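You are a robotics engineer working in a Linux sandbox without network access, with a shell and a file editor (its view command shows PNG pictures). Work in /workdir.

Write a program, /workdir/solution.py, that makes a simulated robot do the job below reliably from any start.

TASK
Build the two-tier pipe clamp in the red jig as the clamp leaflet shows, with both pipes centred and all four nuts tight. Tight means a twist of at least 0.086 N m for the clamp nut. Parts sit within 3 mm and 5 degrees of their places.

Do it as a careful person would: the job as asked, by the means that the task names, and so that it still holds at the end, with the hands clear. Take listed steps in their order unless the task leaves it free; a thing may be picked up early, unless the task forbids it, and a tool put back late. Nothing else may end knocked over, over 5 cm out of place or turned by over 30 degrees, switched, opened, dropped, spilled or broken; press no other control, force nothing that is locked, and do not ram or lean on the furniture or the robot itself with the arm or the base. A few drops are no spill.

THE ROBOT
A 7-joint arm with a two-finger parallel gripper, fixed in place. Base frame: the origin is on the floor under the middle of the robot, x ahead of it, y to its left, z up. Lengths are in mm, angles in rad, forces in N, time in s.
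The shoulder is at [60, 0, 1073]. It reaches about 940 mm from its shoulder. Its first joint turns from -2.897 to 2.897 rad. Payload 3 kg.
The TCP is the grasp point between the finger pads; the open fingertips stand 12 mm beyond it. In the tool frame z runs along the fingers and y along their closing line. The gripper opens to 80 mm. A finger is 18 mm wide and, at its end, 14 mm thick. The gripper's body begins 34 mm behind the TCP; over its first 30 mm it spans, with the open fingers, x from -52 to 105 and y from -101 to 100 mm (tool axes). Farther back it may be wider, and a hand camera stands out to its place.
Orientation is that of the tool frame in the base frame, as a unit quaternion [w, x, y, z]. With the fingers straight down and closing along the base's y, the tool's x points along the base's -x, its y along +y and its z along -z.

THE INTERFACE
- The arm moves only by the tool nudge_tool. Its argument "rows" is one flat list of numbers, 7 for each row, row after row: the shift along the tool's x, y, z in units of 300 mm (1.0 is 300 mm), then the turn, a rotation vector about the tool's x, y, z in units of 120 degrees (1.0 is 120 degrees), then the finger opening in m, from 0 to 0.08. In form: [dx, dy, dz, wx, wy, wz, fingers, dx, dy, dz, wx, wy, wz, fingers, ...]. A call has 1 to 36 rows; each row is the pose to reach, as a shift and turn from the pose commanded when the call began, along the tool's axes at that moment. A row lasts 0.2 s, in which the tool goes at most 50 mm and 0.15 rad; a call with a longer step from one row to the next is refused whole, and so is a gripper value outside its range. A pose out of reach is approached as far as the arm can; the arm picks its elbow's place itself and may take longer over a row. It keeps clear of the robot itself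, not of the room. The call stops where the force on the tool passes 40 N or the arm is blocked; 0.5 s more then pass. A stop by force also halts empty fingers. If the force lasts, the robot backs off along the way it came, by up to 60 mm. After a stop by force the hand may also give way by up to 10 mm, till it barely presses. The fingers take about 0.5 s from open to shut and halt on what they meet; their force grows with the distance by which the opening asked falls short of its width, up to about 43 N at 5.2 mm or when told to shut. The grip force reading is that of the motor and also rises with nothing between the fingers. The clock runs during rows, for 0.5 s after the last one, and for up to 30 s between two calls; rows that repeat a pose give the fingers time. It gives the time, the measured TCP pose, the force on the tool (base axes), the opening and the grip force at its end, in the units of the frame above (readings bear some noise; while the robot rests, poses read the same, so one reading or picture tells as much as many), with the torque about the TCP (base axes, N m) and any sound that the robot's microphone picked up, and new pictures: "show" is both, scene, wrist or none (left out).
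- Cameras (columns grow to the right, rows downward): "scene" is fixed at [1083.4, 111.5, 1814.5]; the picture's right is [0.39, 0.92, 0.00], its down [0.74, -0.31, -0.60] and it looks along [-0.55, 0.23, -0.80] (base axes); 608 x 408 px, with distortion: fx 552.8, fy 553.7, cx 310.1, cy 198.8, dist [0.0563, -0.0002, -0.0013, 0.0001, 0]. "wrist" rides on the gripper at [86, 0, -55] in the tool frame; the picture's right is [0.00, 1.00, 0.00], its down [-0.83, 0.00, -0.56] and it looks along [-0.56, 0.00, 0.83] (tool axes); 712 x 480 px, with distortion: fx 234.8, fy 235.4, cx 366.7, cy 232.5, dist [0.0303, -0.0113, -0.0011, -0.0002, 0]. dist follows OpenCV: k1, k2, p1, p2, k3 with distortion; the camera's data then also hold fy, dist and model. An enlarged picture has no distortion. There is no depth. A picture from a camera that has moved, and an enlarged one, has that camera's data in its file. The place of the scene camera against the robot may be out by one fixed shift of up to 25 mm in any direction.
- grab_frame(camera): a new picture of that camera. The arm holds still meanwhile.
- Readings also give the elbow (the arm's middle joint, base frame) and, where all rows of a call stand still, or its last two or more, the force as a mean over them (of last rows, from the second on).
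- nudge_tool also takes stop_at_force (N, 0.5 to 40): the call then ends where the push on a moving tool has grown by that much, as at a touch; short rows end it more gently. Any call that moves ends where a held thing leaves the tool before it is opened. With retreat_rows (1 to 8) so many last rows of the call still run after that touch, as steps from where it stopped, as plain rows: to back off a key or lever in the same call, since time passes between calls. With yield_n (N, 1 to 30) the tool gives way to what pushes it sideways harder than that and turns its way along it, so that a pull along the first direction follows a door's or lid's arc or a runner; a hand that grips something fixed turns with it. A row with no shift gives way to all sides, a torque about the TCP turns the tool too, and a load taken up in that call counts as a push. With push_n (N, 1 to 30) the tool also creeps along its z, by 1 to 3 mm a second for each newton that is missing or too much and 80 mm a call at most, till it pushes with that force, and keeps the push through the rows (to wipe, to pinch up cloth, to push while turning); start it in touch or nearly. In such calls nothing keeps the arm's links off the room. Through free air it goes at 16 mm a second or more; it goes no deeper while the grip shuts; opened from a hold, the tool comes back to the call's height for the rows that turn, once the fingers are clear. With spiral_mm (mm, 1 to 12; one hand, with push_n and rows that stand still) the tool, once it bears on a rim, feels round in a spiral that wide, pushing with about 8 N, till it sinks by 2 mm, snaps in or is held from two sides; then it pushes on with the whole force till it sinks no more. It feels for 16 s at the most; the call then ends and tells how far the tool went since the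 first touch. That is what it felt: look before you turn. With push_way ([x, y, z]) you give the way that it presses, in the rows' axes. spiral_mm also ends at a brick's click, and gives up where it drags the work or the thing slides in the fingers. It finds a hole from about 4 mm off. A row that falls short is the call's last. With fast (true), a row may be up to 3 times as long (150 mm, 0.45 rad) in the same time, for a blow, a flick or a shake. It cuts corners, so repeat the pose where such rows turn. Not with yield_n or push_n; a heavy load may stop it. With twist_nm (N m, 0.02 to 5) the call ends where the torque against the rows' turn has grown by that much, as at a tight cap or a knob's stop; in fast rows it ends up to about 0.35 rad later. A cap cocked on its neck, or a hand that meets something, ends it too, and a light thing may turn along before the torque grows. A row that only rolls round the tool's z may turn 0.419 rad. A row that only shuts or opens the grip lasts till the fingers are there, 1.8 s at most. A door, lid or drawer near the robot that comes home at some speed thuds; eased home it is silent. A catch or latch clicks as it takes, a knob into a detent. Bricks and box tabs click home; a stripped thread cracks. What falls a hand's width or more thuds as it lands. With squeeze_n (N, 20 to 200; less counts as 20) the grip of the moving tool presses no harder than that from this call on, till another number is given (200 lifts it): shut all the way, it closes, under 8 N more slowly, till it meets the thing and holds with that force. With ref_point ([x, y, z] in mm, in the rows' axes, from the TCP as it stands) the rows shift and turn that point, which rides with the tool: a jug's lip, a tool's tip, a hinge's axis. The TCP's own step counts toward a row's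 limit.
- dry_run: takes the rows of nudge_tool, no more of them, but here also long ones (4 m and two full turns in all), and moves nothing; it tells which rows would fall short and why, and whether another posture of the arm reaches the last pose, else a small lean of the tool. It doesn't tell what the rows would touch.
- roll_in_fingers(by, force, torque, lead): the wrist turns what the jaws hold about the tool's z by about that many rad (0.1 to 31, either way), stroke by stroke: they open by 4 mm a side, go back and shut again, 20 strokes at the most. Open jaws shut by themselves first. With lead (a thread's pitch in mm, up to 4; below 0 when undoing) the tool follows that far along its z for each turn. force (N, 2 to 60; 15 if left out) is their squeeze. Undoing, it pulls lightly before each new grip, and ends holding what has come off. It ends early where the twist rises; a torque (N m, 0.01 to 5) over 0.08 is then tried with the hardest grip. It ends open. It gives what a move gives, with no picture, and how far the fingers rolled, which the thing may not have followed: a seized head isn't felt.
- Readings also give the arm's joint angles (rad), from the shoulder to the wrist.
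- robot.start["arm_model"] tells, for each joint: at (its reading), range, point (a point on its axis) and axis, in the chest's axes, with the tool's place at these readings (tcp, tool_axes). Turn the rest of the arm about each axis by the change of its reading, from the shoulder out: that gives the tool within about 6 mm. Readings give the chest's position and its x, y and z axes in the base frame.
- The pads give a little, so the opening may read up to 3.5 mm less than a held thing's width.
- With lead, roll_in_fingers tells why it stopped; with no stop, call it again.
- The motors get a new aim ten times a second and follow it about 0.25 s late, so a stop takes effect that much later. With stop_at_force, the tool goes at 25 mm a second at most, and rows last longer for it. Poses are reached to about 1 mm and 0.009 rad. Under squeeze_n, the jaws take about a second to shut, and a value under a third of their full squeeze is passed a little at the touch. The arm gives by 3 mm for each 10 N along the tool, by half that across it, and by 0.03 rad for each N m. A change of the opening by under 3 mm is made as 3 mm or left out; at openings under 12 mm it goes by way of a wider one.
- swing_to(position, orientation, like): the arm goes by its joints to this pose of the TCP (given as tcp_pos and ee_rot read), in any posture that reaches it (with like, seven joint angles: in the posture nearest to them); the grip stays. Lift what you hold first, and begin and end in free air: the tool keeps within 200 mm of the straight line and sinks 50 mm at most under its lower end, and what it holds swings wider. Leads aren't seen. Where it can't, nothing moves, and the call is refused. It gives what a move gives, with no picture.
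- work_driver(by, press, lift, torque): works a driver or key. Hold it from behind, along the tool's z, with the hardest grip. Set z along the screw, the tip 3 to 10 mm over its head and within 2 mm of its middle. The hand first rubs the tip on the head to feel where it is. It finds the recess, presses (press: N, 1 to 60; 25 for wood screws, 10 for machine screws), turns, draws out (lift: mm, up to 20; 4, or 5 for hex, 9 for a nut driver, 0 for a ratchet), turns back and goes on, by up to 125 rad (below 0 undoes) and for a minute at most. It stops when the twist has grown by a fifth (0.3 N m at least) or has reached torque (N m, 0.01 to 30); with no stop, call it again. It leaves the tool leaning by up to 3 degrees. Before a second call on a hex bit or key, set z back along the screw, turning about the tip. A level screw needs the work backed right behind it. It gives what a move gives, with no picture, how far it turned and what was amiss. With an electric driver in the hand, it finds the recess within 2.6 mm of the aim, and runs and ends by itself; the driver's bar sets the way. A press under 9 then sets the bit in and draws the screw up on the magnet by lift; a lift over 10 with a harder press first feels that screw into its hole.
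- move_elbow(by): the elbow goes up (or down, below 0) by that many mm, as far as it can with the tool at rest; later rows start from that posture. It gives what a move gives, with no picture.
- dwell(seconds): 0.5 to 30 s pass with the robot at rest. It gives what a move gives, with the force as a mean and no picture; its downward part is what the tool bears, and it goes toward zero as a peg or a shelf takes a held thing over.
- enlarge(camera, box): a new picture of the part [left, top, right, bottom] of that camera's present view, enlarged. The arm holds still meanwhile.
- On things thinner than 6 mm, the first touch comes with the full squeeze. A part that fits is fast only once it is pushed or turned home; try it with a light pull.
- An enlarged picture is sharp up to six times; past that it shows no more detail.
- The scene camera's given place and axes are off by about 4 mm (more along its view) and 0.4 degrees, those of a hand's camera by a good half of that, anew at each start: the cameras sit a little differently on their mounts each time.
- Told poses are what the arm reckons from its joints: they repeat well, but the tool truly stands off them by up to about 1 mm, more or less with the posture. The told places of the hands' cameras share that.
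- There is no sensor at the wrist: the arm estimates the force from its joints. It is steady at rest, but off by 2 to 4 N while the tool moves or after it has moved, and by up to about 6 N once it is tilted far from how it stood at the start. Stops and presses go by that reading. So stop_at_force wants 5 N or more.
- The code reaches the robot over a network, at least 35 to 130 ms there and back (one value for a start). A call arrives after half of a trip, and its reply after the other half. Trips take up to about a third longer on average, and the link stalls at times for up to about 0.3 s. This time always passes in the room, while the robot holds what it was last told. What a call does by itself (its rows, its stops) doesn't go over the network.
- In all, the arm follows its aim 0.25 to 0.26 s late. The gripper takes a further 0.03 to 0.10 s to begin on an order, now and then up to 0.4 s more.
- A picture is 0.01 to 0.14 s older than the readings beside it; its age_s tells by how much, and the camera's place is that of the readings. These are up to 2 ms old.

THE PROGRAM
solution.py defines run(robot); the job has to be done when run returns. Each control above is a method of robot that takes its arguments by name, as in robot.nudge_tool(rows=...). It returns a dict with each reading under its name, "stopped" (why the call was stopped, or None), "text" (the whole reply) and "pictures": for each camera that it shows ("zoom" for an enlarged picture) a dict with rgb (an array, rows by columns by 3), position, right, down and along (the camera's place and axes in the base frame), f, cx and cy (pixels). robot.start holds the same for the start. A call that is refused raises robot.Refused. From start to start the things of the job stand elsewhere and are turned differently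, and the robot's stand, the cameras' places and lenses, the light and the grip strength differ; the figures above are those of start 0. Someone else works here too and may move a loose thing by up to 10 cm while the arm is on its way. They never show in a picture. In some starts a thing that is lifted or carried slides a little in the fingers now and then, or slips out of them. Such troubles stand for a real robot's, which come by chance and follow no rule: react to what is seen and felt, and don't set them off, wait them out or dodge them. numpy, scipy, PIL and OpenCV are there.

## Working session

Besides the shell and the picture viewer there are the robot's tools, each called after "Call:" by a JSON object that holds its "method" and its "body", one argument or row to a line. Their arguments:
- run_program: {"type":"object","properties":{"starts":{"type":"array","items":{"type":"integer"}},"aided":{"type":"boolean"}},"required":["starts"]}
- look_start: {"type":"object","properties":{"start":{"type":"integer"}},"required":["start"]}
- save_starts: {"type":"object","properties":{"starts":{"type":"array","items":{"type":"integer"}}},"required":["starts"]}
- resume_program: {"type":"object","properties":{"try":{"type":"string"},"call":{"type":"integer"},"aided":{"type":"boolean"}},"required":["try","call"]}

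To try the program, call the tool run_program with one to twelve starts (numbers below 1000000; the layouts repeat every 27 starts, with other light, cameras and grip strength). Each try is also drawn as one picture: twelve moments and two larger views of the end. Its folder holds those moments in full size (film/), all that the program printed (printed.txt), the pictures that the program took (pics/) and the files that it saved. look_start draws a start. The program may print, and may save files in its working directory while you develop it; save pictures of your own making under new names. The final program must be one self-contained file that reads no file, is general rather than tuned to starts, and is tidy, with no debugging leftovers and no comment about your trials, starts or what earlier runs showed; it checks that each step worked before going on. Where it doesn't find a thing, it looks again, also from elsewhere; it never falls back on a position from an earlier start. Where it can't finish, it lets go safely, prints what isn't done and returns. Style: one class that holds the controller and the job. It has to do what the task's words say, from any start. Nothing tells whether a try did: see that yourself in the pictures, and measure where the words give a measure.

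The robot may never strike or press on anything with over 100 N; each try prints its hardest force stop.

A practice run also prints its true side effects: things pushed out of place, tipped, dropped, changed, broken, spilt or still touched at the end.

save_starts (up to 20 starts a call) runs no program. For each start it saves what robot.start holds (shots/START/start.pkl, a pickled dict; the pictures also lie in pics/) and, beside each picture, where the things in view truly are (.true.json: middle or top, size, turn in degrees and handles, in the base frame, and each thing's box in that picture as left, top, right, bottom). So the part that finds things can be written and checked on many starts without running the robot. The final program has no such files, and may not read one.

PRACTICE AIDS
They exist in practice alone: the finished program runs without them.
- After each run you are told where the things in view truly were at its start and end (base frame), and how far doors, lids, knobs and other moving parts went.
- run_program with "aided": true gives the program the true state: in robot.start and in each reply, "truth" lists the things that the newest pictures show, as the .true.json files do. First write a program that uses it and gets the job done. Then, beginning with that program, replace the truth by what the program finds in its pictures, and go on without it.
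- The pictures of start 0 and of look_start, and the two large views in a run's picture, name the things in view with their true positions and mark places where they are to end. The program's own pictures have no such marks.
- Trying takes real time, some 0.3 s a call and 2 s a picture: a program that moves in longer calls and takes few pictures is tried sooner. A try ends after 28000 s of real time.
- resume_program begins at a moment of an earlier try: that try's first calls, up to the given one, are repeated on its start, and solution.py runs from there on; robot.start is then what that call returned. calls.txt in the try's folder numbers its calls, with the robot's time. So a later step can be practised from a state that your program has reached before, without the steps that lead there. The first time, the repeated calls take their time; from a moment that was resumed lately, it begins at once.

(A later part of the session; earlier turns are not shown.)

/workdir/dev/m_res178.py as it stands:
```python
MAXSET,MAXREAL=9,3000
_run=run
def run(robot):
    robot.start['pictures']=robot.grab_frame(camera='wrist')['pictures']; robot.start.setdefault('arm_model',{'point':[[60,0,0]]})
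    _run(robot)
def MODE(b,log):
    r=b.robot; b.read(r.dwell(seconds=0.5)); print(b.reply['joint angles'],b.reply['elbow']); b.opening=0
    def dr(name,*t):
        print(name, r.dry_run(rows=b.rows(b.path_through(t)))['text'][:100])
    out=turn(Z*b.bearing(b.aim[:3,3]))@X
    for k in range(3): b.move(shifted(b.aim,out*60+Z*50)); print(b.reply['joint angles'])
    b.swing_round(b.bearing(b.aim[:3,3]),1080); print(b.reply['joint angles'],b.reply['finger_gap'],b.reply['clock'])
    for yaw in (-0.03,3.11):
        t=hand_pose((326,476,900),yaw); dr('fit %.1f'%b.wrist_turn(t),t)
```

```bash
cd /workdir; for s in 172 173 174 175 176 177 179 180 182 183 184; do echo -n "$s: "; tac runs/052_start$s/calls.txt | sed '/roll_in/q' | tac | awk '{printf "%s ", substr($4,1,1)}'; echo " rolls $(grep -c roll_in runs/052_start$s/calls.txt)"; done; for s in 175 176 179; do echo == $s; awk '{d=$2-p; p=$2; k=substr($4,1,2); if(k=="nu")k=""; if(k=="dr"||k=="en") printf "%s ",k; else printf "%s%.1f ",k,d; if($1%50==0) printf "\n[%d @%d] ",$1,$2}' runs/052_start$s/calls.txt; echo; done
```

```text
172: r e n n n n d n e e n d n e e n  rolls 12
173: r e n n n n d n e e n d n e e n  rolls 12
174: r e n n n n d n e e n d n e e n  rolls 12
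175: r e n n n n d n e e n d n e e n  rolls 12
176: r e n n n n d n e e n d n e e n  rolls 12
177: r e n n n n d n e e n d n e e n  rolls 12
179: r e n n n n d n e e n d n e e n  rolls 12
180: r e n n n n d n e e n d n e e n  rolls 12
182: r e n n n n d n e e n d n e e n  rolls 12
183: r e n n n n d n e e n d n e e n  rolls 12
184: r e n n n n d n e e n d n e e n  rolls 12
== 175
0.8 en gr0.8 dr 4.6 2.0 gr0.1 en dr 2.4 en en en en en en dr 2.0 en en en en en en en en en en en en en en dr 2.0 en en en en en en en en en en en en en en dr 4.6 
[50 @73] 1.1 en en en en en en dr 2.0 en en en dr 4.7 1.0 en en en 2.0 dr 3.6 en dr 0.8 0.8 0.8 1.8 1.5 1.0 en dr 1.4 en en 1.4 0.8 0.8 0.8 1.4 1.0 0.8 en en 1.3 dr 2.6 en dr 0.8 0.9 
[100 @123] 0.8 0.8 1.6 1.5 1.4 en dr 1.8 en en 1.2 0.8 2.8 1.0 1.0 en en 1.0 dr 3.8 en dr 0.8 0.8 0.8 0.8 1.4 1.5 1.6 en dr 3.4 en en 1.2 0.8 0.8 0.8 2.8 1.0 1.0 en en 1.0 dr 1.6 en dr 0.8 1.6 
[150 @171] 1.0 1.5 en dr 1.2 en en 1.4 0.8 0.8 0.8 1.4 dw1.4 1.4 dw1.4 1.3 dr 2.8 en en dr 2.9 4.4 1.0 0.8 0.8 0.8 0.8 1.0 1.2 dr 2.9 en en 1.6 dr 3.6 en dr 0.8 0.8 1.1 0.8 1.4 1.5 1.4 en dr 1.0 en 
[200 @222] en 1.2 0.8 0.8 0.8 3.2 1.0 1.0 en en 0.9 dr 2.4 en dr 0.8 0.8 0.8 0.8 1.6 1.5 1.4 en dr 2.2 en en 1.2 0.8 0.9 0.8 2.8 1.0 1.0 en en 0.9 dr 1.9 en dr 0.8 0.8 0.8 0.9 1.1 1.6 1.3 en dr 
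[250 @266] 2.0 en en 1.2 0.8 0.9 0.8 2.4 1.0 1.0 en en 1.0 dr 2.4 en dr 1.0 0.8 0.8 0.8 1.2 1.5 1.5 dr 0.8 1.4 0.8 0.8 dr 2.9 en en 1.0 dr 3.2 en dr 0.8 0.8 0.8 0.8 1.2 1.0 1.4 en dr 1.8 en en 
[300 @311] 0.9 0.8 0.8 0.8 2.4 0.8 1.0 en en 1.9 dr 4.4 en dr 1.0 0.8 0.8 0.8 1.4 1.0 1.6 en dr 2.2 en en 1.1 3.2 1.0 1.0 en en 0.9 dr 3.5 en dr 1.0 0.8 0.8 0.8 1.4 1.5 1.5 en dr 2.5 en en 1.1 
[350 @360] 0.8 0.8 0.9 2.9 1.0 1.1 en en 6.2 dr 2.7 en dr 1.5 0.8 0.8 0.8 1.4 1.0 1.4 en dr 1.7 en en 1.2 0.8 1.4 0.8 1.0 dr 3.0 en en 1.1 dr 2.1 en dr 1.0 0.8 0.8 0.8 1.4 1.0 1.4 en dr 1.2 en 
[400 @414] en 1.3 0.8 0.8 0.8 1.8 1.0 1.5 en en 0.9 dr 2.0 en dr 0.9 0.8 0.8 0.8 1.6 1.0 1.4 en dr 1.8 en en 1.3 0.8 0.8 0.8 1.8 1.0 0.9 en en 0.9 dr 3.7 en dr 0.8 0.8 0.8 0.8 1.2 1.0 1.4 en dr 
[450 @457] 1.8 en en 0.9 0.8 0.8 0.8 1.2 1.0 1.0 en en 1.0 dr 2.4 en dr 0.8 0.8 0.8 0.8 1.2 1.5 1.4 en dr 2.4 en en 1.3 0.8 0.8 0.8 2.0 0.8 0.8 en en 1.0 dr 2.2 en dr 0.9 0.8 0.8 0.8 dw1.4 1.2 1.0 
[500 @498] 1.4 en dr 3.5 en en 1.1 1.6 0.8 0.8 1.2 ro48.3 en 1.2 ro62.4 en 1.2 ro10.8 en 1.2 1.0 1.0 0.9 dr 3.0 dw1.5 en dr 0.8 0.8 0.8 0.8 1.2 1.0 1.4 en dr 4.0 en en 1.2 0.8 0.8 0.8 1.2 ro48.5 en 1.1 ro62.3 en 
[550 @772] 1.2 ro10.5 en 1.1 1.0 1.1 0.9 dr 2.2 en dr 0.8 0.8 0.8 0.8 1.3 1.0 1.5 en dr 3.2 en en 1.3 0.8 0.7 0.9 1.3 ro48.5 en 1.1 ro63.8 en 1.1 ro10.6 en 1.1 1.0 0.8 0.9 dr 3.2 en dr 0.8 0.8 0.8 1.2 1.0 1.4 
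[600 @945] en dr 3.0 en en 1.2 0.8 0.8 0.8 1.3 ro49.0 en 1.2 ro63.2 en 1.1 ro10.5 en 1.2 1.0 1.0 0.8 dr 2.5 en en 1.2 dr 0.8 en en 1.4 
== 176
0.8 en gr0.6 dr 2.8 gr0.0 en dr 2.4 en en en en en en dr 2.7 en en en en en dr 1.8 en en en en en dr 1.6 en en en en en en en en en en en en en dr 2.7 en en en en 
[50 @66] en dr 2.8 en en en en dr 4.0 en dr 1.1 en dr 3.1 en 1.2 dr 3.5 en dr 0.8 0.7 0.8 0.8 1.6 1.4 1.0 en dr 1.4 en en 1.4 0.8 1.3 1.0 0.7 en en 1.1 dr 2.0 en dr 0.8 0.7 0.8 0.9 1.3 
[100 @111] 1.5 1.4 en dr 1.7 en en 1.0 0.8 0.8 0.8 2.8 1.0 0.9 en en 0.9 dr 2.2 en dr 0.8 0.8 0.7 0.8 1.4 1.4 1.9 en dr 1.8 en en 1.1 0.8 0.8 0.7 2.8 1.0 0.9 en en 0.9 dr 1.6 en dr 0.9 0.8 0.7 
[150 @153] 0.8 1.5 1.1 1.5 en dr 1.2 en en 1.3 0.7 0.9 0.8 1.4 0.9 1.2 dr 2.9 en en 1.1 dr 3.4 en dr 0.8 0.7 0.8 0.8 1.3 1.5 1.4 en dr 1.7 en en 1.8 0.8 0.7 0.8 2.8 0.8 1.0 en en 0.9 dr 2.4 en 
[200 @198] dr 0.8 0.7 0.8 0.8 1.5 1.5 1.4 en dr 2.9 en en 1.6 0.8 0.8 0.7 2.8 1.0 0.9 en en 0.9 dr 1.9 en dr 0.8 0.7 0.8 0.8 1.1 1.5 1.3 dr 0.8 1.1 0.8 0.8 dr 2.7 en en en 1.0 dr 3.2 en dr 0.8 
[250 @241] 0.7 0.8 0.7 1.2 1.2 1.3 en dr 1.9 en en 1.2 0.7 0.8 0.8 2.3 1.0 0.9 en en 0.9 dr 2.3 en dr 0.8 0.8 0.7 0.8 1.2 1.4 1.4 en dr 1.7 en en 0.9 0.7 0.8 0.7 2.4 0.8 0.9 en en 0.9 dr 2.7 en 
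[300 @282] dr 0.8 0.7 0.8 0.8 1.3 1.5 1.4 en dr 2.5 en en 2.0 0.8 0.7 0.8 2.7 0.8 1.0 en en 0.9 dr 4.5 1.2 en dr 0.8 0.8 0.7 0.8 1.7 1.4 1.5 en dr 4.5 en en 1.3 0.7 0.8 0.8 2.7 1.0 1.0 en en 1.0 
[350 @332] dr 2.0 en dr 0.8 0.7 0.8 0.8 1.3 1.0 1.4 en dr 2.4 en en 1.2 1.6 0.7 0.8 1.3 0.8 1.0 dr 2.7 en en 1.3 dr 3.2 en dr 0.7 0.8 0.8 0.8 1.3 1.5 1.4 en dr 1.2 en en dr 2.7 en en dr 2.8 
[400 @377] en en 1.0 0.8 0.8 0.7 2.2 1.0 0.9 en en 0.9 dr 1.9 en dr 0.9 0.7 0.8 0.8 1.5 1.5 1.4 en dr 2.6 en en 1.9 0.8 0.7 0.8 2.0 0.9 1.0 en en 0.9 dr 1.6 en dr 0.8 0.7 0.8 0.8 1.1 1.5 1.4 en 
[450 @417] dr 2.0 en en 0.8 0.8 0.9 0.7 1.2 1.0 0.7 en en 0.9 dr 2.9 en dr 0.8 1.5 0.8 0.7 1.2 1.5 1.4 en dr 1.6 en en 1.2 0.9 0.8 0.7 1.2 1.0 0.7 en en 1.0 dr 2.1 en dr 0.7 0.8 1.2 0.9 1.5 en 
[500 @456] dr 1.4 en en 1.1 0.8 0.8 0.9 1.2 ro48.9 en 1.1 ro63.0 en 1.1 ro11.2 en 1.1 0.9 1.0 5.1 dr 2.7 en dr 0.8 0.7 0.8 0.8 1.2 0.9 1.4 en dr 2.5 1.2 1.0 dr 2.0 0.9 dr 1.9 en dr 0.7 0.8 0.8 0.7 1.2 1.0 
[550 @630] 1.3 en dr 2.4 en en 1.2 0.7 0.8 0.8 1.3 ro49.5 2.2 en 1.1 ro62.8 en 1.1 ro10.6 en 1.1 1.0 0.9 0.9 dr 2.5 en dr 0.7 0.8 0.8 0.7 1.2 1.0 1.5 en dr 3.7 en en 1.1 1.3 ro48.7 en 1.1 ro62.7 en 1.2 ro10.9 en 
[600 @912] 1.2 1.0 1.0 0.9 dr 3.5 en dr 1.0 0.7 0.8 0.8 1.1 1.0 1.3 en dr 2.3 en en dr 2.0 1.2 0.9 dr 2.0 0.9 dr 1.2 en dr 0.9 0.7 0.8 0.8 1.1 1.0 1.4 en dr 1.5 en en dr 2.1 1.2 1.0 dr 2.0 0.9 
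[650 @956] dr 1.2 en dr 0.8 0.8 0.7 0.8 1.2 0.9 1.4 en dr 2.1 en en 1.3 0.7 0.8 0.8 1.3 ro48.8 2.3 en 1.1 ro63.5 en 1.2 ro10.5 en 1.1 1.0 1.0 0.9 dr 2.9 en en 1.2 dr 0.8 en en 1.4 
== 179
0.9 en gr0.8 dr 2.5 gr0.1 en dr 4.6 1.2 en en en en en dr 2.0 en en en en en en dr 2.9 en en en en en en en en en en en dr 4.7 1.8 en en en en en en en dr 2.8 en en 
[50 @72] en dr 2.8 en en en en en dr 4.2 dw1.4 en dr 2.9 en dr 1.9 en 1.3 dr 3.5 en dr 0.9 0.9 0.8 0.9 1.6 1.6 1.0 en dr 1.5 en en 1.4 0.9 0.8 0.9 1.8 1.1 0.8 en en 1.2 dr 2.1 en dr 0.8 
[100 @125] 0.9 0.9 1.6 1.0 1.7 dr 0.9 1.2 0.9 0.8 dr 2.9 en en 1.2 dr 3.2 en dr 0.8 0.8 1.5 1.6 1.4 en dr 2.2 en en 1.7 0.9 0.9 0.8 2.8 0.9 1.0 en en 1.0 dr 2.0 en dr 0.8 1.7 1.1 1.6 en dr 2.0 
[150 @175] en en 1.2 0.8 0.9 0.9 3.0 1.1 1.0 en en 1.0 dr 1.8 en dr 0.9 1.6 1.1 1.5 en dr 2.0 en en 1.3 0.9 2.2 1.0 1.3 dr 2.9 en en dr 2.8 4.7 1.0 0.9 1.0 1.3 dr 2.8 en en 1.9 dr 3.6 en dr 
[200 @230] 0.9 1.6 1.6 1.5 dr 0.9 1.2 0.9 0.8 dr 3.0 en en 1.6 dr 3.6 en dr 0.8 0.9 0.9 0.8 1.7 1.5 1.6 en dr 2.0 en en 1.9 0.9 0.9 0.8 3.3 1.0 1.1 en en 1.1 dr 2.3 en dr 0.9 1.6 1.6 1.5 en dr 
[250 @281] 2.3 en en 1.3 0.9 0.8 0.9 2.8 0.9 1.1 en en 1.0 dr 1.8 en dr 0.9 0.9 0.8 0.9 1.2 1.6 2.0 dr 0.9 1.2 0.9 0.8 dr 2.8 en en en 1.3 dr 3.2 en dr 0.9 0.9 0.8 0.9 1.2 1.5 1.7 en dr 2.0 en 
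[300 @329] en 0.9 0.9 0.9 0.8 2.5 1.0 1.1 en en 1.0 dr 2.3 en dr 0.8 0.8 0.9 0.8 1.3 1.5 1.8 dr 0.9 1.2 0.9 0.8 dr 2.9 en en 1.0 dr 3.3 en dr 0.8 0.8 0.9 0.8 1.3 1.1 1.4 en dr 2.0 en en 1.0 2.5 
[350 @376] 1.0 1.2 en en 1.1 dr 4.6 en dr 1.0 0.8 0.9 0.9 1.4 1.1 1.4 en dr 1.9 en en 1.2 0.9 0.8 0.9 2.8 1.1 1.2 en en 1.0 dr 4.1 en dr 0.9 1.0 0.8 0.9 1.4 1.6 1.4 en dr 2.4 en en 1.5 0.8 0.8 
[400 @425] 2.9 0.9 1.0 en en 1.1 dr 1.8 en dr 0.8 0.8 0.9 0.9 1.4 1.1 1.5 en dr 1.7 en en 1.5 0.8 0.9 0.9 1.4 1.1 1.0 dr 2.9 en en 1.6 dr 3.2 en dr 0.9 0.8 0.9 0.8 1.5 1.0 1.5 en dr 1.4 en en 
[450 @470] 1.2 0.8 0.9 0.8 2.3 1.1 0.8 en en 1.0 dr 1.9 en dr 1.0 0.9 1.4 1.5 1.5 en dr 2.0 en en 1.2 0.8 0.9 0.8 2.3 1.0 1.1 en en 1.1 dr 1.6 en dr 0.9 0.9 0.8 0.8 1.3 1.6 1.5 dr 0.9 1.2 0.9 0.8 
[500 @515] dr 2.9 en en en 1.1 dr 3.2 en dr 0.9 0.8 0.8 0.9 1.2 1.6 1.4 en dr 1.6 en en 0.9 1.4 1.1 1.1 en en 1.0 dr 2.3 en dr 0.8 0.9 0.8 0.8 1.3 1.5 1.5 en dr 1.6 en en 1.4 0.8 0.8 0.9 1.5 
[550 @559] 1.0 1.0 en en 1.4 dr 3.2 en dr 0.8 0.9 0.8 1.3 1.1 1.4 en dr 1.7 1.4 1.1 dr 2.1 0.9 dr 1.4 en dr 0.9 0.8 0.9 0.8 1.3 1.0 1.4 en dr 2.2 en en 1.2 0.8 0.9 0.9 1.3 ro48.7 2.2 en 1.2 ro57.1 en 
[600 @709] 1.1 ro10.8 en 1.2 1.1 0.8 0.9 dr 2.8 en dr 0.9 0.8 0.8 0.9 1.2 1.1 1.4 en dr 4.7 1.4 en en 1.2 0.9 0.8 0.9 1.3 ro49.0 en 1.2 ro63.0 en 1.2 ro10.7 en 1.2 1.0 0.9 5.5 dr 3.0 en dr 1.0 0.8 1.3 1.0 1.4 
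[650 @891] en dr 2.9 en en 1.3 0.8 1.3 ro49.4 en 1.2 ro63.0 en 1.2 ro10.9 en 1.1 1.1 1.0 1.0 dr 3.7 en dr 0.9 0.8 0.9 0.9 1.3 1.0 1.5 en dr 3.5 en en 1.2 0.8 0.9 1.0 1.3 ro51.1 en 1.2 ro64.2 en 1.2 ro43.2 en 1.2 
[700 @1212] 1.1 1.1 0.8 dr 2.3 en en 1.3 dr 0.8 en en 1.4 
```

```bash
cd /workdir && ls && wc -l src/*.py && cat dev/mk.sh && cat dev/m_res178.py
```

```text
data
dev
pics
runs
shots
solution.py
src
start0
tmp
   79 src/a_geometry.py
  143 src/b_shapes.py
  209 src/c_vision.py
  217 src/d_search.py
  162 src/e_hand.py
  917 src/f_job.py
 1727 total
#!/bin/bash
# mk.sh final | dev [modefile]
cd /workdir; cat src/*.py > solution.py
if [ "$1" != final ]; then cat dev/tail.py $2 >> solution.py; fi
python3 -c "import solution" && wc -l solution.py
MAXSET,MAXREAL=9,3000
_run=run
def run(robot):
    robot.start['pictures']=robot.grab_frame(camera='wrist')['pictures']; robot.start.setdefault('arm_model',{'point':[[60,0,0]]})
    _run(robot)
def MODE(b,log):
    r=b.robot; b.read(r.dwell(seconds=0.5)); print(b.reply['joint angles'],b.reply['elbow']); b.opening=0
    def dr(name,*t):
        print(name, r.dry_run(rows=b.rows(b.path_through(t)))['text'][:100])
    out=turn(Z*b.bearing(b.aim[:3,3]))@X
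    for k in range(3): b.move(shifted(b.aim,out*60+Z*50)); print(b.reply['joint angles'])
    b.swing_round(b.bearing(b.aim[:3,3]),1080); print(b.reply['joint angles'],b.reply['finger_gap'],b.reply['clock'])
    for yaw in (-0.03,3.11):
        t=hand_pose((326,476,900),yaw); dr('fit %.1f'%b.wrist_turn(t),t)
```

```bash
cd /workdir && sed -n 1,420p src/f_job.py
```

```text
class ClampBuilder:
    """Drives the arm and does the job. A step that goes wrong raises RuntimeError and is tried anew."""

    def __init__(self, robot):
        self.robot = robot
        self.read(robot.start)
        self.aim, self.opening = self.tool, WIDE_OPEN
        self.shoulder = np.add(robot.start["chest position"], robot.start["arm_model"]["point"][0])
        self.wide = make_view(robot.start["pictures"]["wrist"])
        self.mount, self.correction = inverse(self.tool) @ self.wide.told, np.eye(4)
        self.jig = self.board = self.clamp = self.clutter = self.held = self.pipe_hold = None
        self.loose, self.supports, self.built = [], [], []
        self.spoilt_grasps, self.unreachable, self.doubts = [], [], []

    # ------------------------------------------------------------ moving

    def read(self, reply):
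        w, *xyz = reply["ee_rot"]
        self.reply, self.tool = reply, pose(reply["tcp_pos"], Rotation.from_quat([*xyz, w]).as_matrix())
        return reply["stopped"]

    def bearing(self, point):
        return np.arctan2(*(point - self.shoulder)[1::-1])

    def wrist_turn(self, tool):
        """How far the last joint stands from its middle, roughly."""
        return wrap(yaw_of(tool[:3, :3] @ DOWN) - self.bearing(tool[:3, 3]) - np.pi / 4)

    def wrist_pose(self, position, wrist_turn, lean=(0, 0, 0)):
        return hand_pose(position, wrist_turn + self.bearing(position) + np.pi / 4, lean)

    def strain(self, tool):
        """A cost that grows toward the limits of the arm, where it is OUT_OF_REACH."""
        x, y, z = local(tool, self.shoulder)
        stretch = np.hypot(z + WRIST_BACK, np.hypot(x, y) - WRIST_SIDE)
        wrist_out = norm((apply(tool, -WRIST_BACK * Z) - self.shoulder)[:2])
        spare = np.array([(718 - stretch) / 25, (2.7 - abs(self.wrist_turn(tool))) / 0.4, (wrist_out - 235) / 55])
        refusals = sum(np.exp(-norm(np.divide(apart(tool, other), (20, 0.12))) ** 2) for other in self.unreachable)
        return np.sum(2 * np.maximum(1 - spare, 0) + 100 * np.maximum(0.2 - spare, 0)) + OUT_OF_REACH * refusals

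    def effort(self, tool):
        return self.strain(tool) + 0.3 * abs(self.wrist_turn(tool) - self.wrist_turn(self.aim))

    def between(self, a, b, step=45.0):
        """Poses along the straight way from a to b, with the wrist turning the way its range allows."""
        ends = [(tool[:3, 3], self.wrist_turn(tool), turn_vector(swing(Z, -tool[:3, 2]))) for tool in (a, b)]
        for rows in count(int(apart(a, b)[0] / step) + 1):
            path = [self.wrist_pose(*(p + (q - p) * row / rows for p, q in zip(*ends))) for row in range(rows + 1)]
            if all(apart(*pair)[1] < 0.147 for pair in zip(path, path[1:])):
                return path[1:]

    def path_through(self, stops, step=45.0):
        legs = [(a, b) for a, b in zip((self.aim, *stops), stops) if not np.allclose(a, b)]
        return [tool for leg in legs for tool in self.between(*leg, step)] or [self.aim]

    def rows(self, path):
        """The poses as rows for the robot; a turn is counted on past a half turn."""
        rows, turned = [], np.zeros(3)
        for step in inverse(self.aim) @ np.array(path):
            short = turn_vector(step[:3, :3])
            ways = np.array([short, short - 2 * np.pi * unit(short)])
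            turned = ways[norm(ways - turned).argmin()]
            rows += np.r_[step[:3, 3] / 300, turned / np.radians(120), self.opening / 1000].tolist()
        return rows

    def can_follow(self, *stops):
        path = self.path_through(stops)
        return "fall short" not in self.robot.dry_run(rows=self.rows(path[::-1 - len(path) // 36][::-1]))["text"]

    def send(self, path, **options):
        """Runs along the poses; tells why it stopped early, if it did."""
        for first in range(0, len(path), 20):
            stretch = path[first:first + 20]
            stopped = self.read(self.robot.nudge_tool(rows=self.rows(stretch), **options))
            if not stopped and "push_n" not in options and apart(self.tool, stretch[-1])[0] > 2:
                self.read(self.robot.dwell(seconds=0.8))
            if stopped or "push_n" in options or np.any(apart(self.tool, stretch[-1]) > np.array((5, 0.05))):
                self.aim = self.tool
                return stopped or "the arm fell short"
            self.aim = stretch[-1]
        return None

    def move(self, *stops):
        stopped = self.send(self.path_through(stops))
        if stopped:
            raise RuntimeError(stopped)

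    def move_exactly(self, target):
        self.move(target)
        for _ in range(3):
            if np.all(apart(self.tool, target) < np.array((0.4, 0.006))):
                break
            self.move(target @ inverse(self.tool) @ self.aim)

    def feel_way(self, target, force=8.0):
        """Moves gently till the target or a touch; tells by how much the hand stayed short."""
        self.send(self.between(self.aim, target, 5.0), stop_at_force=force)
        return max(local(self.tool, target[:3, 3])[2], 0.0)

    def set_fingers(self, opening, **options):
        self.opening = opening
        self.send([self.aim], **options)

    def arm_points(self, tool, *openings):
        """Points on the hand, with the fingers at these openings, and under the end of the forearm."""
        back = apply(tool, -WRIST_BACK * Z)
        axis = unit(np.cross(tool[:3, 2], self.shoulder - back))
        wrist = back + WRIST_SIDE * np.cross(axis, tool[:3, 2])
        bulges = [0, 70 * axis, -70 * axis, 70 * unit(self.shoulder - wrist)]
        return np.vstack([apply(tool, hand_shape(round(opening)).points) for opening in openings]
                         + [wrist + bulge + WRIST_UNDERSIDE for bulge in bulges])

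    def outline(self, tool):
        """Points on the arm and on what it holds."""
        if self.held is None:
            return self.arm_points(tool, self.opening)
        load = apply(tool @ self.held.frame, self.held.shape.edges[:, :3])
        return np.vstack([self.arm_points(tool, self.held.width), load])

    def raised(self, tool):
        """The pose, lifted till the hand and its load pass over everything on the board, and kept within reach."""
        top = max(corners(thing.shape, thing.frame)[:, 2].max() for thing in self.things())
        tool = shifted(tool, Z * max(top + 18 - self.outline(tool)[:, 2].min(), 0))
        inward = turn(Z * self.bearing(tool[:3, 3])) @ -X
        return min((shifted(tool, inward * back) for back in range(0, 60, 5)), key=lambda at: self.strain(at) > EASY)

    def routes(self, target):
        """Ways up and across to above the target; those on which the hand turns with the most room come first."""
        if self.board is None:
            return [[]]
        up, over = self.raised(self.aim), self.raised(target)
        middle = np.r_[self.board.frame[:2, 3], max(up[2, 3], over[2, 3])]
        routes = [[up, over]] + [[up, *(self.raised(self.carried(end, place)) for end in (up, over)), over]
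                                 for place in (up[:3, 3], over[:3, 3], middle)]

        def risk(route):
            path = [tool for leg in zip(route, route[1:]) for tool in self.between(*leg)[::2]]
            return max(self.intrusion(self.outline(tool)) + self.strain(tool) for tool in path) // 5

        return sorted(routes, key=risk)

    def travel(self, target, *onward):
        """Goes to the target if the arm can get there, and from there to the onward poses; tells whether it did."""
        route = next((route for route in self.routes(target) if self.can_follow(*route, target, *onward)), None)
        if route is None:
            self.unreachable.append(onward[0] if onward else target)
        elif self.intrusion(self.outline(target)) == 0:
            self.move(*route, target)
        else:
            self.move(*route)
            if self.feel_way(target, 10.0) > 4:
                raise RuntimeError("the hand met something beside the board")
        return route is not None

    def retreat(self):
        """Lifts the hand, toward one side if the arm cannot go straight up."""
        ways = [self.raised(shifted(self.aim, (x, y, 0))) for x, y in product((0, 50, -50), repeat=2)]
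        self.send(self.path_through([next(filter(self.can_follow, ways), ways[0])], 20))

    def unwind(self):
        """Turns the last joint back from an end of its range, where the hand's pose does not tell which end it is."""
        turned = self.reply["joint angles"][-1] + np.pi / 4
        if abs(turned) > 2.2:
            self.send([self.aim @ pose(rotation=turn(Z * -np.sign(turned) * row * np.pi / 24)) for row in range(1, 9)])

    def swing_round(self, bearing, height):
        """Goes by the joints to an easy posture, with the elbow up and the wrist in the middle of its range.
        An arm that is caught behind the post on its stand first draws back from it."""
        def place(angle, rise=0):
            return self.shoulder * (1, 1, 0) + turn(Z * angle) @ (480, 0, height + rise)

        tool = self.wrist_pose(place(bearing), 0)
        orientation = np.roll(Rotation.from_matrix(tool[:3, :3]).as_quat(), 1)
        for _ in range(6):
            with suppress(self.robot.Refused):
                self.read(self.robot.swing_to(position=tool[:3, 3].tolist(), orientation=orientation.tolist(),
                                              like=[bearing, 0, 0, 2.3, 0, 1, -np.pi / 4]))
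                break
            now = self.bearing(self.aim[:3, 3])
            back = self.carried(self.aim, place(np.clip(now + 0.35 * np.sign(now), -3.1, 3.1), 70))
            if not 1.6 < abs(now) < 3.05 or not self.can_follow(back):
                break
            self.move(back)
        self.aim, self.unreachable = self.tool, []

    def carried(self, tool, position):
        """The same pose of the wrist at another place."""
        return pose(position, turn(Z * (self.bearing(position) - self.bearing(tool[:3, 3]))) @ tool[:3, :3])

    # ------------------------------------------------------------ keeping clear

    def assembly(self, without=None):
        steps = [step for step in self.built if step is not without]
        return [self.jig] + [thing_at(step.shape, self.clamp @ step.frame) for step in steps]

    def things(self):
        return [self.board] + self.assembly() + self.loose + self.supports

    def ground(self, point):
        """The height of the board or the bench under a point."""
        on_board = np.all(np.abs(local(self.board.frame, point)[:2]) < BOARD.half[:2])
        return self.board.frame[2, 3] + BOARD.half[2] * (1 if on_board else -1)

    def intrusion(self, points):
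        """How deep the points reach into the space that unknown things may fill."""
        if self.clutter is None:
            return 0.0
        within = local(self.board.frame, points)
        cells = np.clip((within[:, :2] + MAP_HALF) / CELL, 0, np.array(self.clutter.shape[::-1]) - 1).astype(int)
        heights = self.clutter[cells[:, 1], cells[:, 0]]
        return np.max((heights + 5 - within[:, 2] - BOARD.half[2]) * (heights > 0), initial=0.0)

    def crowding(self, points, things):
        """A cost that grows as the points near things, and steeply where they reach into one."""
        near = np.append(gaps(points, things), min(points[:, 2].min() - self.board.frame[2, 3] + BOARD.half[2], 8))
        intrusion = self.intrusion(points)
        return (np.sum(3 / np.maximum(near, 0.5) - 3 / 8 + 10 * np.maximum(0.5 - near, 0))
                + intrusion * (0.2 + intrusion / 150))

    # ------------------------------------------------------------ looking

    def whole_view(self, camera):
        picture = self.robot.grab_frame(camera=camera)["pictures"][camera]
        return make_view(picture, self.correction, self.wide.cast) if camera == "wrist" else make_view(picture)

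    def look(self, points, screens=()):
        """An enlarged picture of the hand camera that takes in the points."""
        self.wide.camera, size = self.tool @ self.mount @ self.correction, self.wide.size
        pixels = np.clip(project(self.wide, points), 0, size)
        low, high = pixels.min(axis=0), pixels.max(axis=0)
        span = size * np.clip(max((high - low) / size), 1 / 6, 1)
        corner = np.clip((low + high - span) / 2, 0, size - span)
        reply = self.robot.enlarge(camera="wrist", box=np.r_[corner, corner + span].astype(int).tolist())
        view = make_view(reply["pictures"]["zoom"], self.correction, self.wide.cast)
        view.screens = [*hand_screens(self.tool, self.reply["finger_gap"]), *screens]
        return view

    def look_at(self, shape, frame, margin=8.0, screens=()):
        return self.look(corners(shape, frame, margin), screens)

    def view_from_above(self, point, distance=300.0, headings=np.arange(12) * np.pi / 6, wanted=-Z):
        """Points the camera at a place, as nearly along the wanted line as the arm and the surroundings allow."""
        outward, options = turn(Z * self.bearing(point)) @ X, []
        for heading, lean, slant in product(headings, np.arange(-1, 5) * 0.2, (0, 0.15, 0.3, -0.15, -0.3)):
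            rotation = swing(-Z, wanted) @ hand_pose(point, heading, np.cross(outward, Z) * lean)[:3, :3]
            sight, rotation = unit(rotation[:, 2] + slant * outward), rotation @ turn(Y * 0.22)
            tool = pose(point - distance * sight - rotation @ self.mount[:3, 3], rotation)
            if -0.32 < sight @ rotation[:, 0] < -0.12 and self.strain(tool) < EASY:
                cost = 10 * norm(sight - wanted) + self.effort(tool) + 0.1 * self.intrusion(self.outline(tool))
                options.append((cost, tool))
        if not any(self.travel(tool) for _, tool in sorted(options, key=itemgetter(0))[:12]):
            raise RuntimeError("no view of that place is within reach")

    def view_pipe(self, step, again):
        """Brings the camera over a laid pipe, or aslant to the near side once the finished clamp hides it."""
        middle, across = apply(self.clamp, step.frame[:3, 3]), yaw_of(self.clamp) + np.array((1, -1)) * np.pi / 2
        if self.is_built():
            away = min(across, key=lambda heading: abs(wrap(heading - self.bearing(middle))))
            self.view_from_above(middle, 280, [away], unit(turn(Z * away) @ (1 + 0.25 * again, 0, -1)))
        else:
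            self.view_from_above(middle, 220 if again else 180, across + 0.4 * again)

    def calibrate_camera(self):
        """Learns how the camera sits on the hand from where it sees the fingers."""
        self.set_fingers(WIDE_OPEN)
        for _ in range(4):
            view = self.look(apply(self.tool, CORNERS * (14, 62, 16)))
            view.screens = []
            guesses = [self.tool @ pose(shift) for shift in product((0, -4, 4), (0, -3, 3), (0, -4, 4, -8, 8))]
            seen, match = best_fit(view, finger_marks(), guesses, slack=(5, 5, 5, 0.002, 0.002, 0.002))
            if match > 0.6:
                self.correction = inverse(view.told) @ self.tool @ inverse(seen) @ view.camera
                return
            self.move(self.wrist_pose(self.aim[:3, 3] + 10 * Z, wrap(self.wrist_turn(self.aim) + 0.8, 4.0)))
        raise RuntimeError("the hand camera does not show the fingers")

    def find_jig(self):
        """Follows up red patches in both cameras, from one place of the hand after another."""
        home = self.aim[:3, 3]
        for bearing in None, *sorted((-1.3, -0.65, 0, 0.65, 1.3), key=lambda other: abs(other - self.bearing(home))):
            if bearing is not None:
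                self.swing_round(bearing, home[2] + 30)
            for camera in ("scene", "wrist"):
                for patch in red_patches(self.whole_view(camera))[:2]:
                    with suppress(RuntimeError):
                        if norm((patch[:3, 3] - self.shoulder)[:2]) < 850 and self.confirm_jig(patch, home[2]):
                            return
        raise RuntimeError("the red jig is not to be seen")

    def confirm_jig(self, patch, least_height):
        across = yaw_of(patch) + np.array((1, -1)) * np.pi / 2
        self.view_from_above(patch[:3, 3], max(least_height + 90 - patch[2, 3], 380), across)
        whole = self.whole_view("wrist")
        for rough in red_patches(whole)[:2]:
            view = self.look_at(JIG, rough, 25)
            guesses = [shifted(rough, (rough[:3, 3] - view.camera[:3, 3]) * share) for share in np.arange(-3, 4) * 0.04]
            frame, match = best_fit(view, JIG, guesses, slack=LEVEL, reaches=(6, 4, 3, 2, 1.2, 0.7, 0.5))
            board, board_match = board_around(whole, frame)
            if min(match, board_match) > FAIR_FIT:
                self.jig, self.board = thing_at(JIG, frame), thing_at(BOARD, board)
                if local(board, self.shoulder)[1] > 0:
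                    self.board.frame = board @ pose(rotation=turn(Z * np.pi))
                return True
        return False

    def missing(self, shape, match=0.0):
        """How many more parts of a kind are needed than have been seen with this likeness."""
        needed = sum(step.shape is shape for step in STEPS[len(self.built):])
        return needed - sum(thing.shape is shape and thing.match > match for thing in self.loose)

    def rivals(self, shape, frame):
        """The known things that take up the room which a part in this pose would need."""
        core = apply(frame, shape.edges[:, :3] * ((0.8, 0.8, 1) if shape is STUD_PLATE else (0.8, 0.6, 0.5)))
        return [thing for thing in self.loose + self.assembly()[2:]
                if np.mean(box_distance(local(thing.frame, core), 0, thing.shape.half) < 0) > 0.25]

    def explained(self, shape, frame, match=GOOD_FIT):
        return any(thing.match >= match for thing in self.rivals(shape, frame))

    def locate(self, view, shape, guess):
        """Fits a loose part. Nuts and pipes tell their distance poorly, so a pose on the ground is preferred."""
        frame, match = settle(view, shape, guess)
        if shape.round:
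            lying = [at_height(view, levelled(lie), self.ground(lie[:3, 3]) + shape.half[2]) for lie in (guess, frame)]
            rest = best_fit(view, shape, [snap(view, shape, lie) for lie in lying], slack=STANDING)
            return rest if rest[1] > 0.75 * match else (frame, match)
        drop = min((underside(shape, frame) - self.ground(corner) for corner in corners(shape, frame)), key=abs)
        if shape is NUT and abs(drop) < 6.5:
            frame = at_height(view, frame, frame[2, 3] - drop)
        return frame, match

    def discover(self, view, shape, lie=np.eye(3), rise=0.0):
        """Adds the parts of one kind that a picture shows, each confirmed in a closer picture."""
        bench = self.board.frame[2, 3] - BOARD.half[2]
        for guess in outline_matches(view, shape, bench + 7 + rise, lie):
            if self.explained(shape, guess) or not looks_like(view, shape, guess):
                continue
            frame, match = settle(view, shape, guess)
            frame = at_height(view, frame, guess[2, 3])
            if match < (POOR_FIT if shape is NUT else 0.2) or self.explained(shape, frame):
                continue
            close = self.look_at(shape, frame, 14, self.assembly())
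            frame, match = self.locate(close, shape, frame)
            whole = in_picture(close, project(close, apply(frame, shape.edges[:, :3]))).mean() > 0.9
            rests = bench - 8 < underside(shape, frame) < self.ground(frame[:3, 3]) + 14 + 1.2 * rise
            needed = (FAIR_FIT + 0.08 * sum(norm(doubt - frame[:3, 3]) < 15 for doubt in self.doubts)
                      + self.intrusion(np.array([[*frame[:2, 3], bench]])) / 150)
            if match > needed and whole and rests and looks_like(close, shape, frame):
                if exposure(close, shape, frame) > 0.55 and not self.explained(shape, frame, match):
                    self.forget(*self.rivals(shape, frame))
                    self.loose.append(thing_at(shape, frame, match))

    def forget(self, *parts):
        self.loose = [thing for thing in self.loose if all(thing is not part for part in parts)]

    def doubt(self, part):
        """Forgets a part, and asks for better evidence before believing in one there again."""
        self.forget(part)
        self.doubts.append(part.frame[:3, 3])

    def picture_of_area(self, point):
        along = yaw_of(self.board.frame) + np.array((1, -1)) * np.pi / 2
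        self.view_from_above(point, headings=along)
        return self.look(point + CORNERS * (165, 122, 0) @ self.board.frame[:3, :3].T, self.assembly())

    def tour(self, points):
        """A picture of the area round each of the points that the camera can be brought over."""
        for point in points:
            with suppress(RuntimeError):
                yield point, self.picture_of_area(point)

    def areas(self, columns=(-290, 0, 290), rows=(115, -105)):
        return [apply(self.board.frame, (x, y, 0)) for turn_back, y in enumerate(rows)
                for x in columns[::-1 if turn_back % 2 else 1]]

    def survey(self):
        """Finds the parts, what they rest on, and what else stands around the board."""
        views = []
        for _, view in self.tour(self.areas()):
            views.append(view)
            for shape in KINDS:
                if self.missing(shape, 0.6) > 0 or shape is NUT:
                    self.discover(view, shape)
            for lie in (LEANING, ON_SIDE) * (self.missing(NUT, 0.5) > 0):
                self.discover(view, NUT, lie)
        for thing in sorted(self.loose, key=lambda thing: thing.match):
            if self.missing(thing.shape) < 0 and thing.match < GOOD_FIT:
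                self.forget(thing)
        for thing in self.loose:
            around = thing.frame[:3, 3] + CORNERS * (70, 70, 0) @ self.board.frame[:3, :3].T
            if not np.any([in_picture(view, project(view, around)) for view in views], axis=0).all():
                views += [view for _, view in self.tour([thing.frame[:3, 3]])]
        self.clutter = clutter_heights(views, self.board.frame, self.loose)
        self.note_supports()

    def note_supports(self):
        for thing in self.loose:
            base = pose((*thing.frame[:2, 3], self.ground(thing.frame[:3, 3])), turn(Z * yaw_of(thing.frame)))
            self.supports += [thing_at(block_shape("support", half), base @ pose(X * x))
                              for x, half in SUPPORTS.get(thing.shape.name, ())]

    def search(self, shape):
        """Looks for the missing parts of a kind: first under the hand, then everywhere, however they may lie."""
        self.move(self.raised(self.aim))
        self.set_fingers(WIDE_OPEN)
        lies = (np.eye(3), LEANING, ON_SIDE) if shape is NUT else (np.eye(3),) if shape.long else (np.eye(3), ON_SIDE)
        near = np.r_[self.aim[:2, 3], self.board.frame[2, 3]]
        places = [near] + sorted(self.areas(), key=lambda point: norm(point - near))
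        places += [self.jig.frame[:3, 3]] + self.areas((-400, -140, 140, 400), (-150, 0, 170))
        for point, view in self.tour(places):
            on_clamp = norm((point - self.jig.frame[:3, 3])[:2]) < 100
            for rise, lie in product((0, 20, 40, 60, 80, 105) if on_clamp else (0,), lies):
                self.discover(view, shape, lie, rise)
                if self.missing(shape) <= 0:
                    return

    def measure_clamp(self, *screens):
        """Measures the jig anew, or the stud plate once it is in; tells whether it is still where it was."""
        shape, frame = (STUD_PLATE, self.clamp) if self.built else (JIG, self.jig.frame)
        screens = [*screens, *self.load(), *(thing for thing in self.assembly() if thing.shape is not shape)]
```

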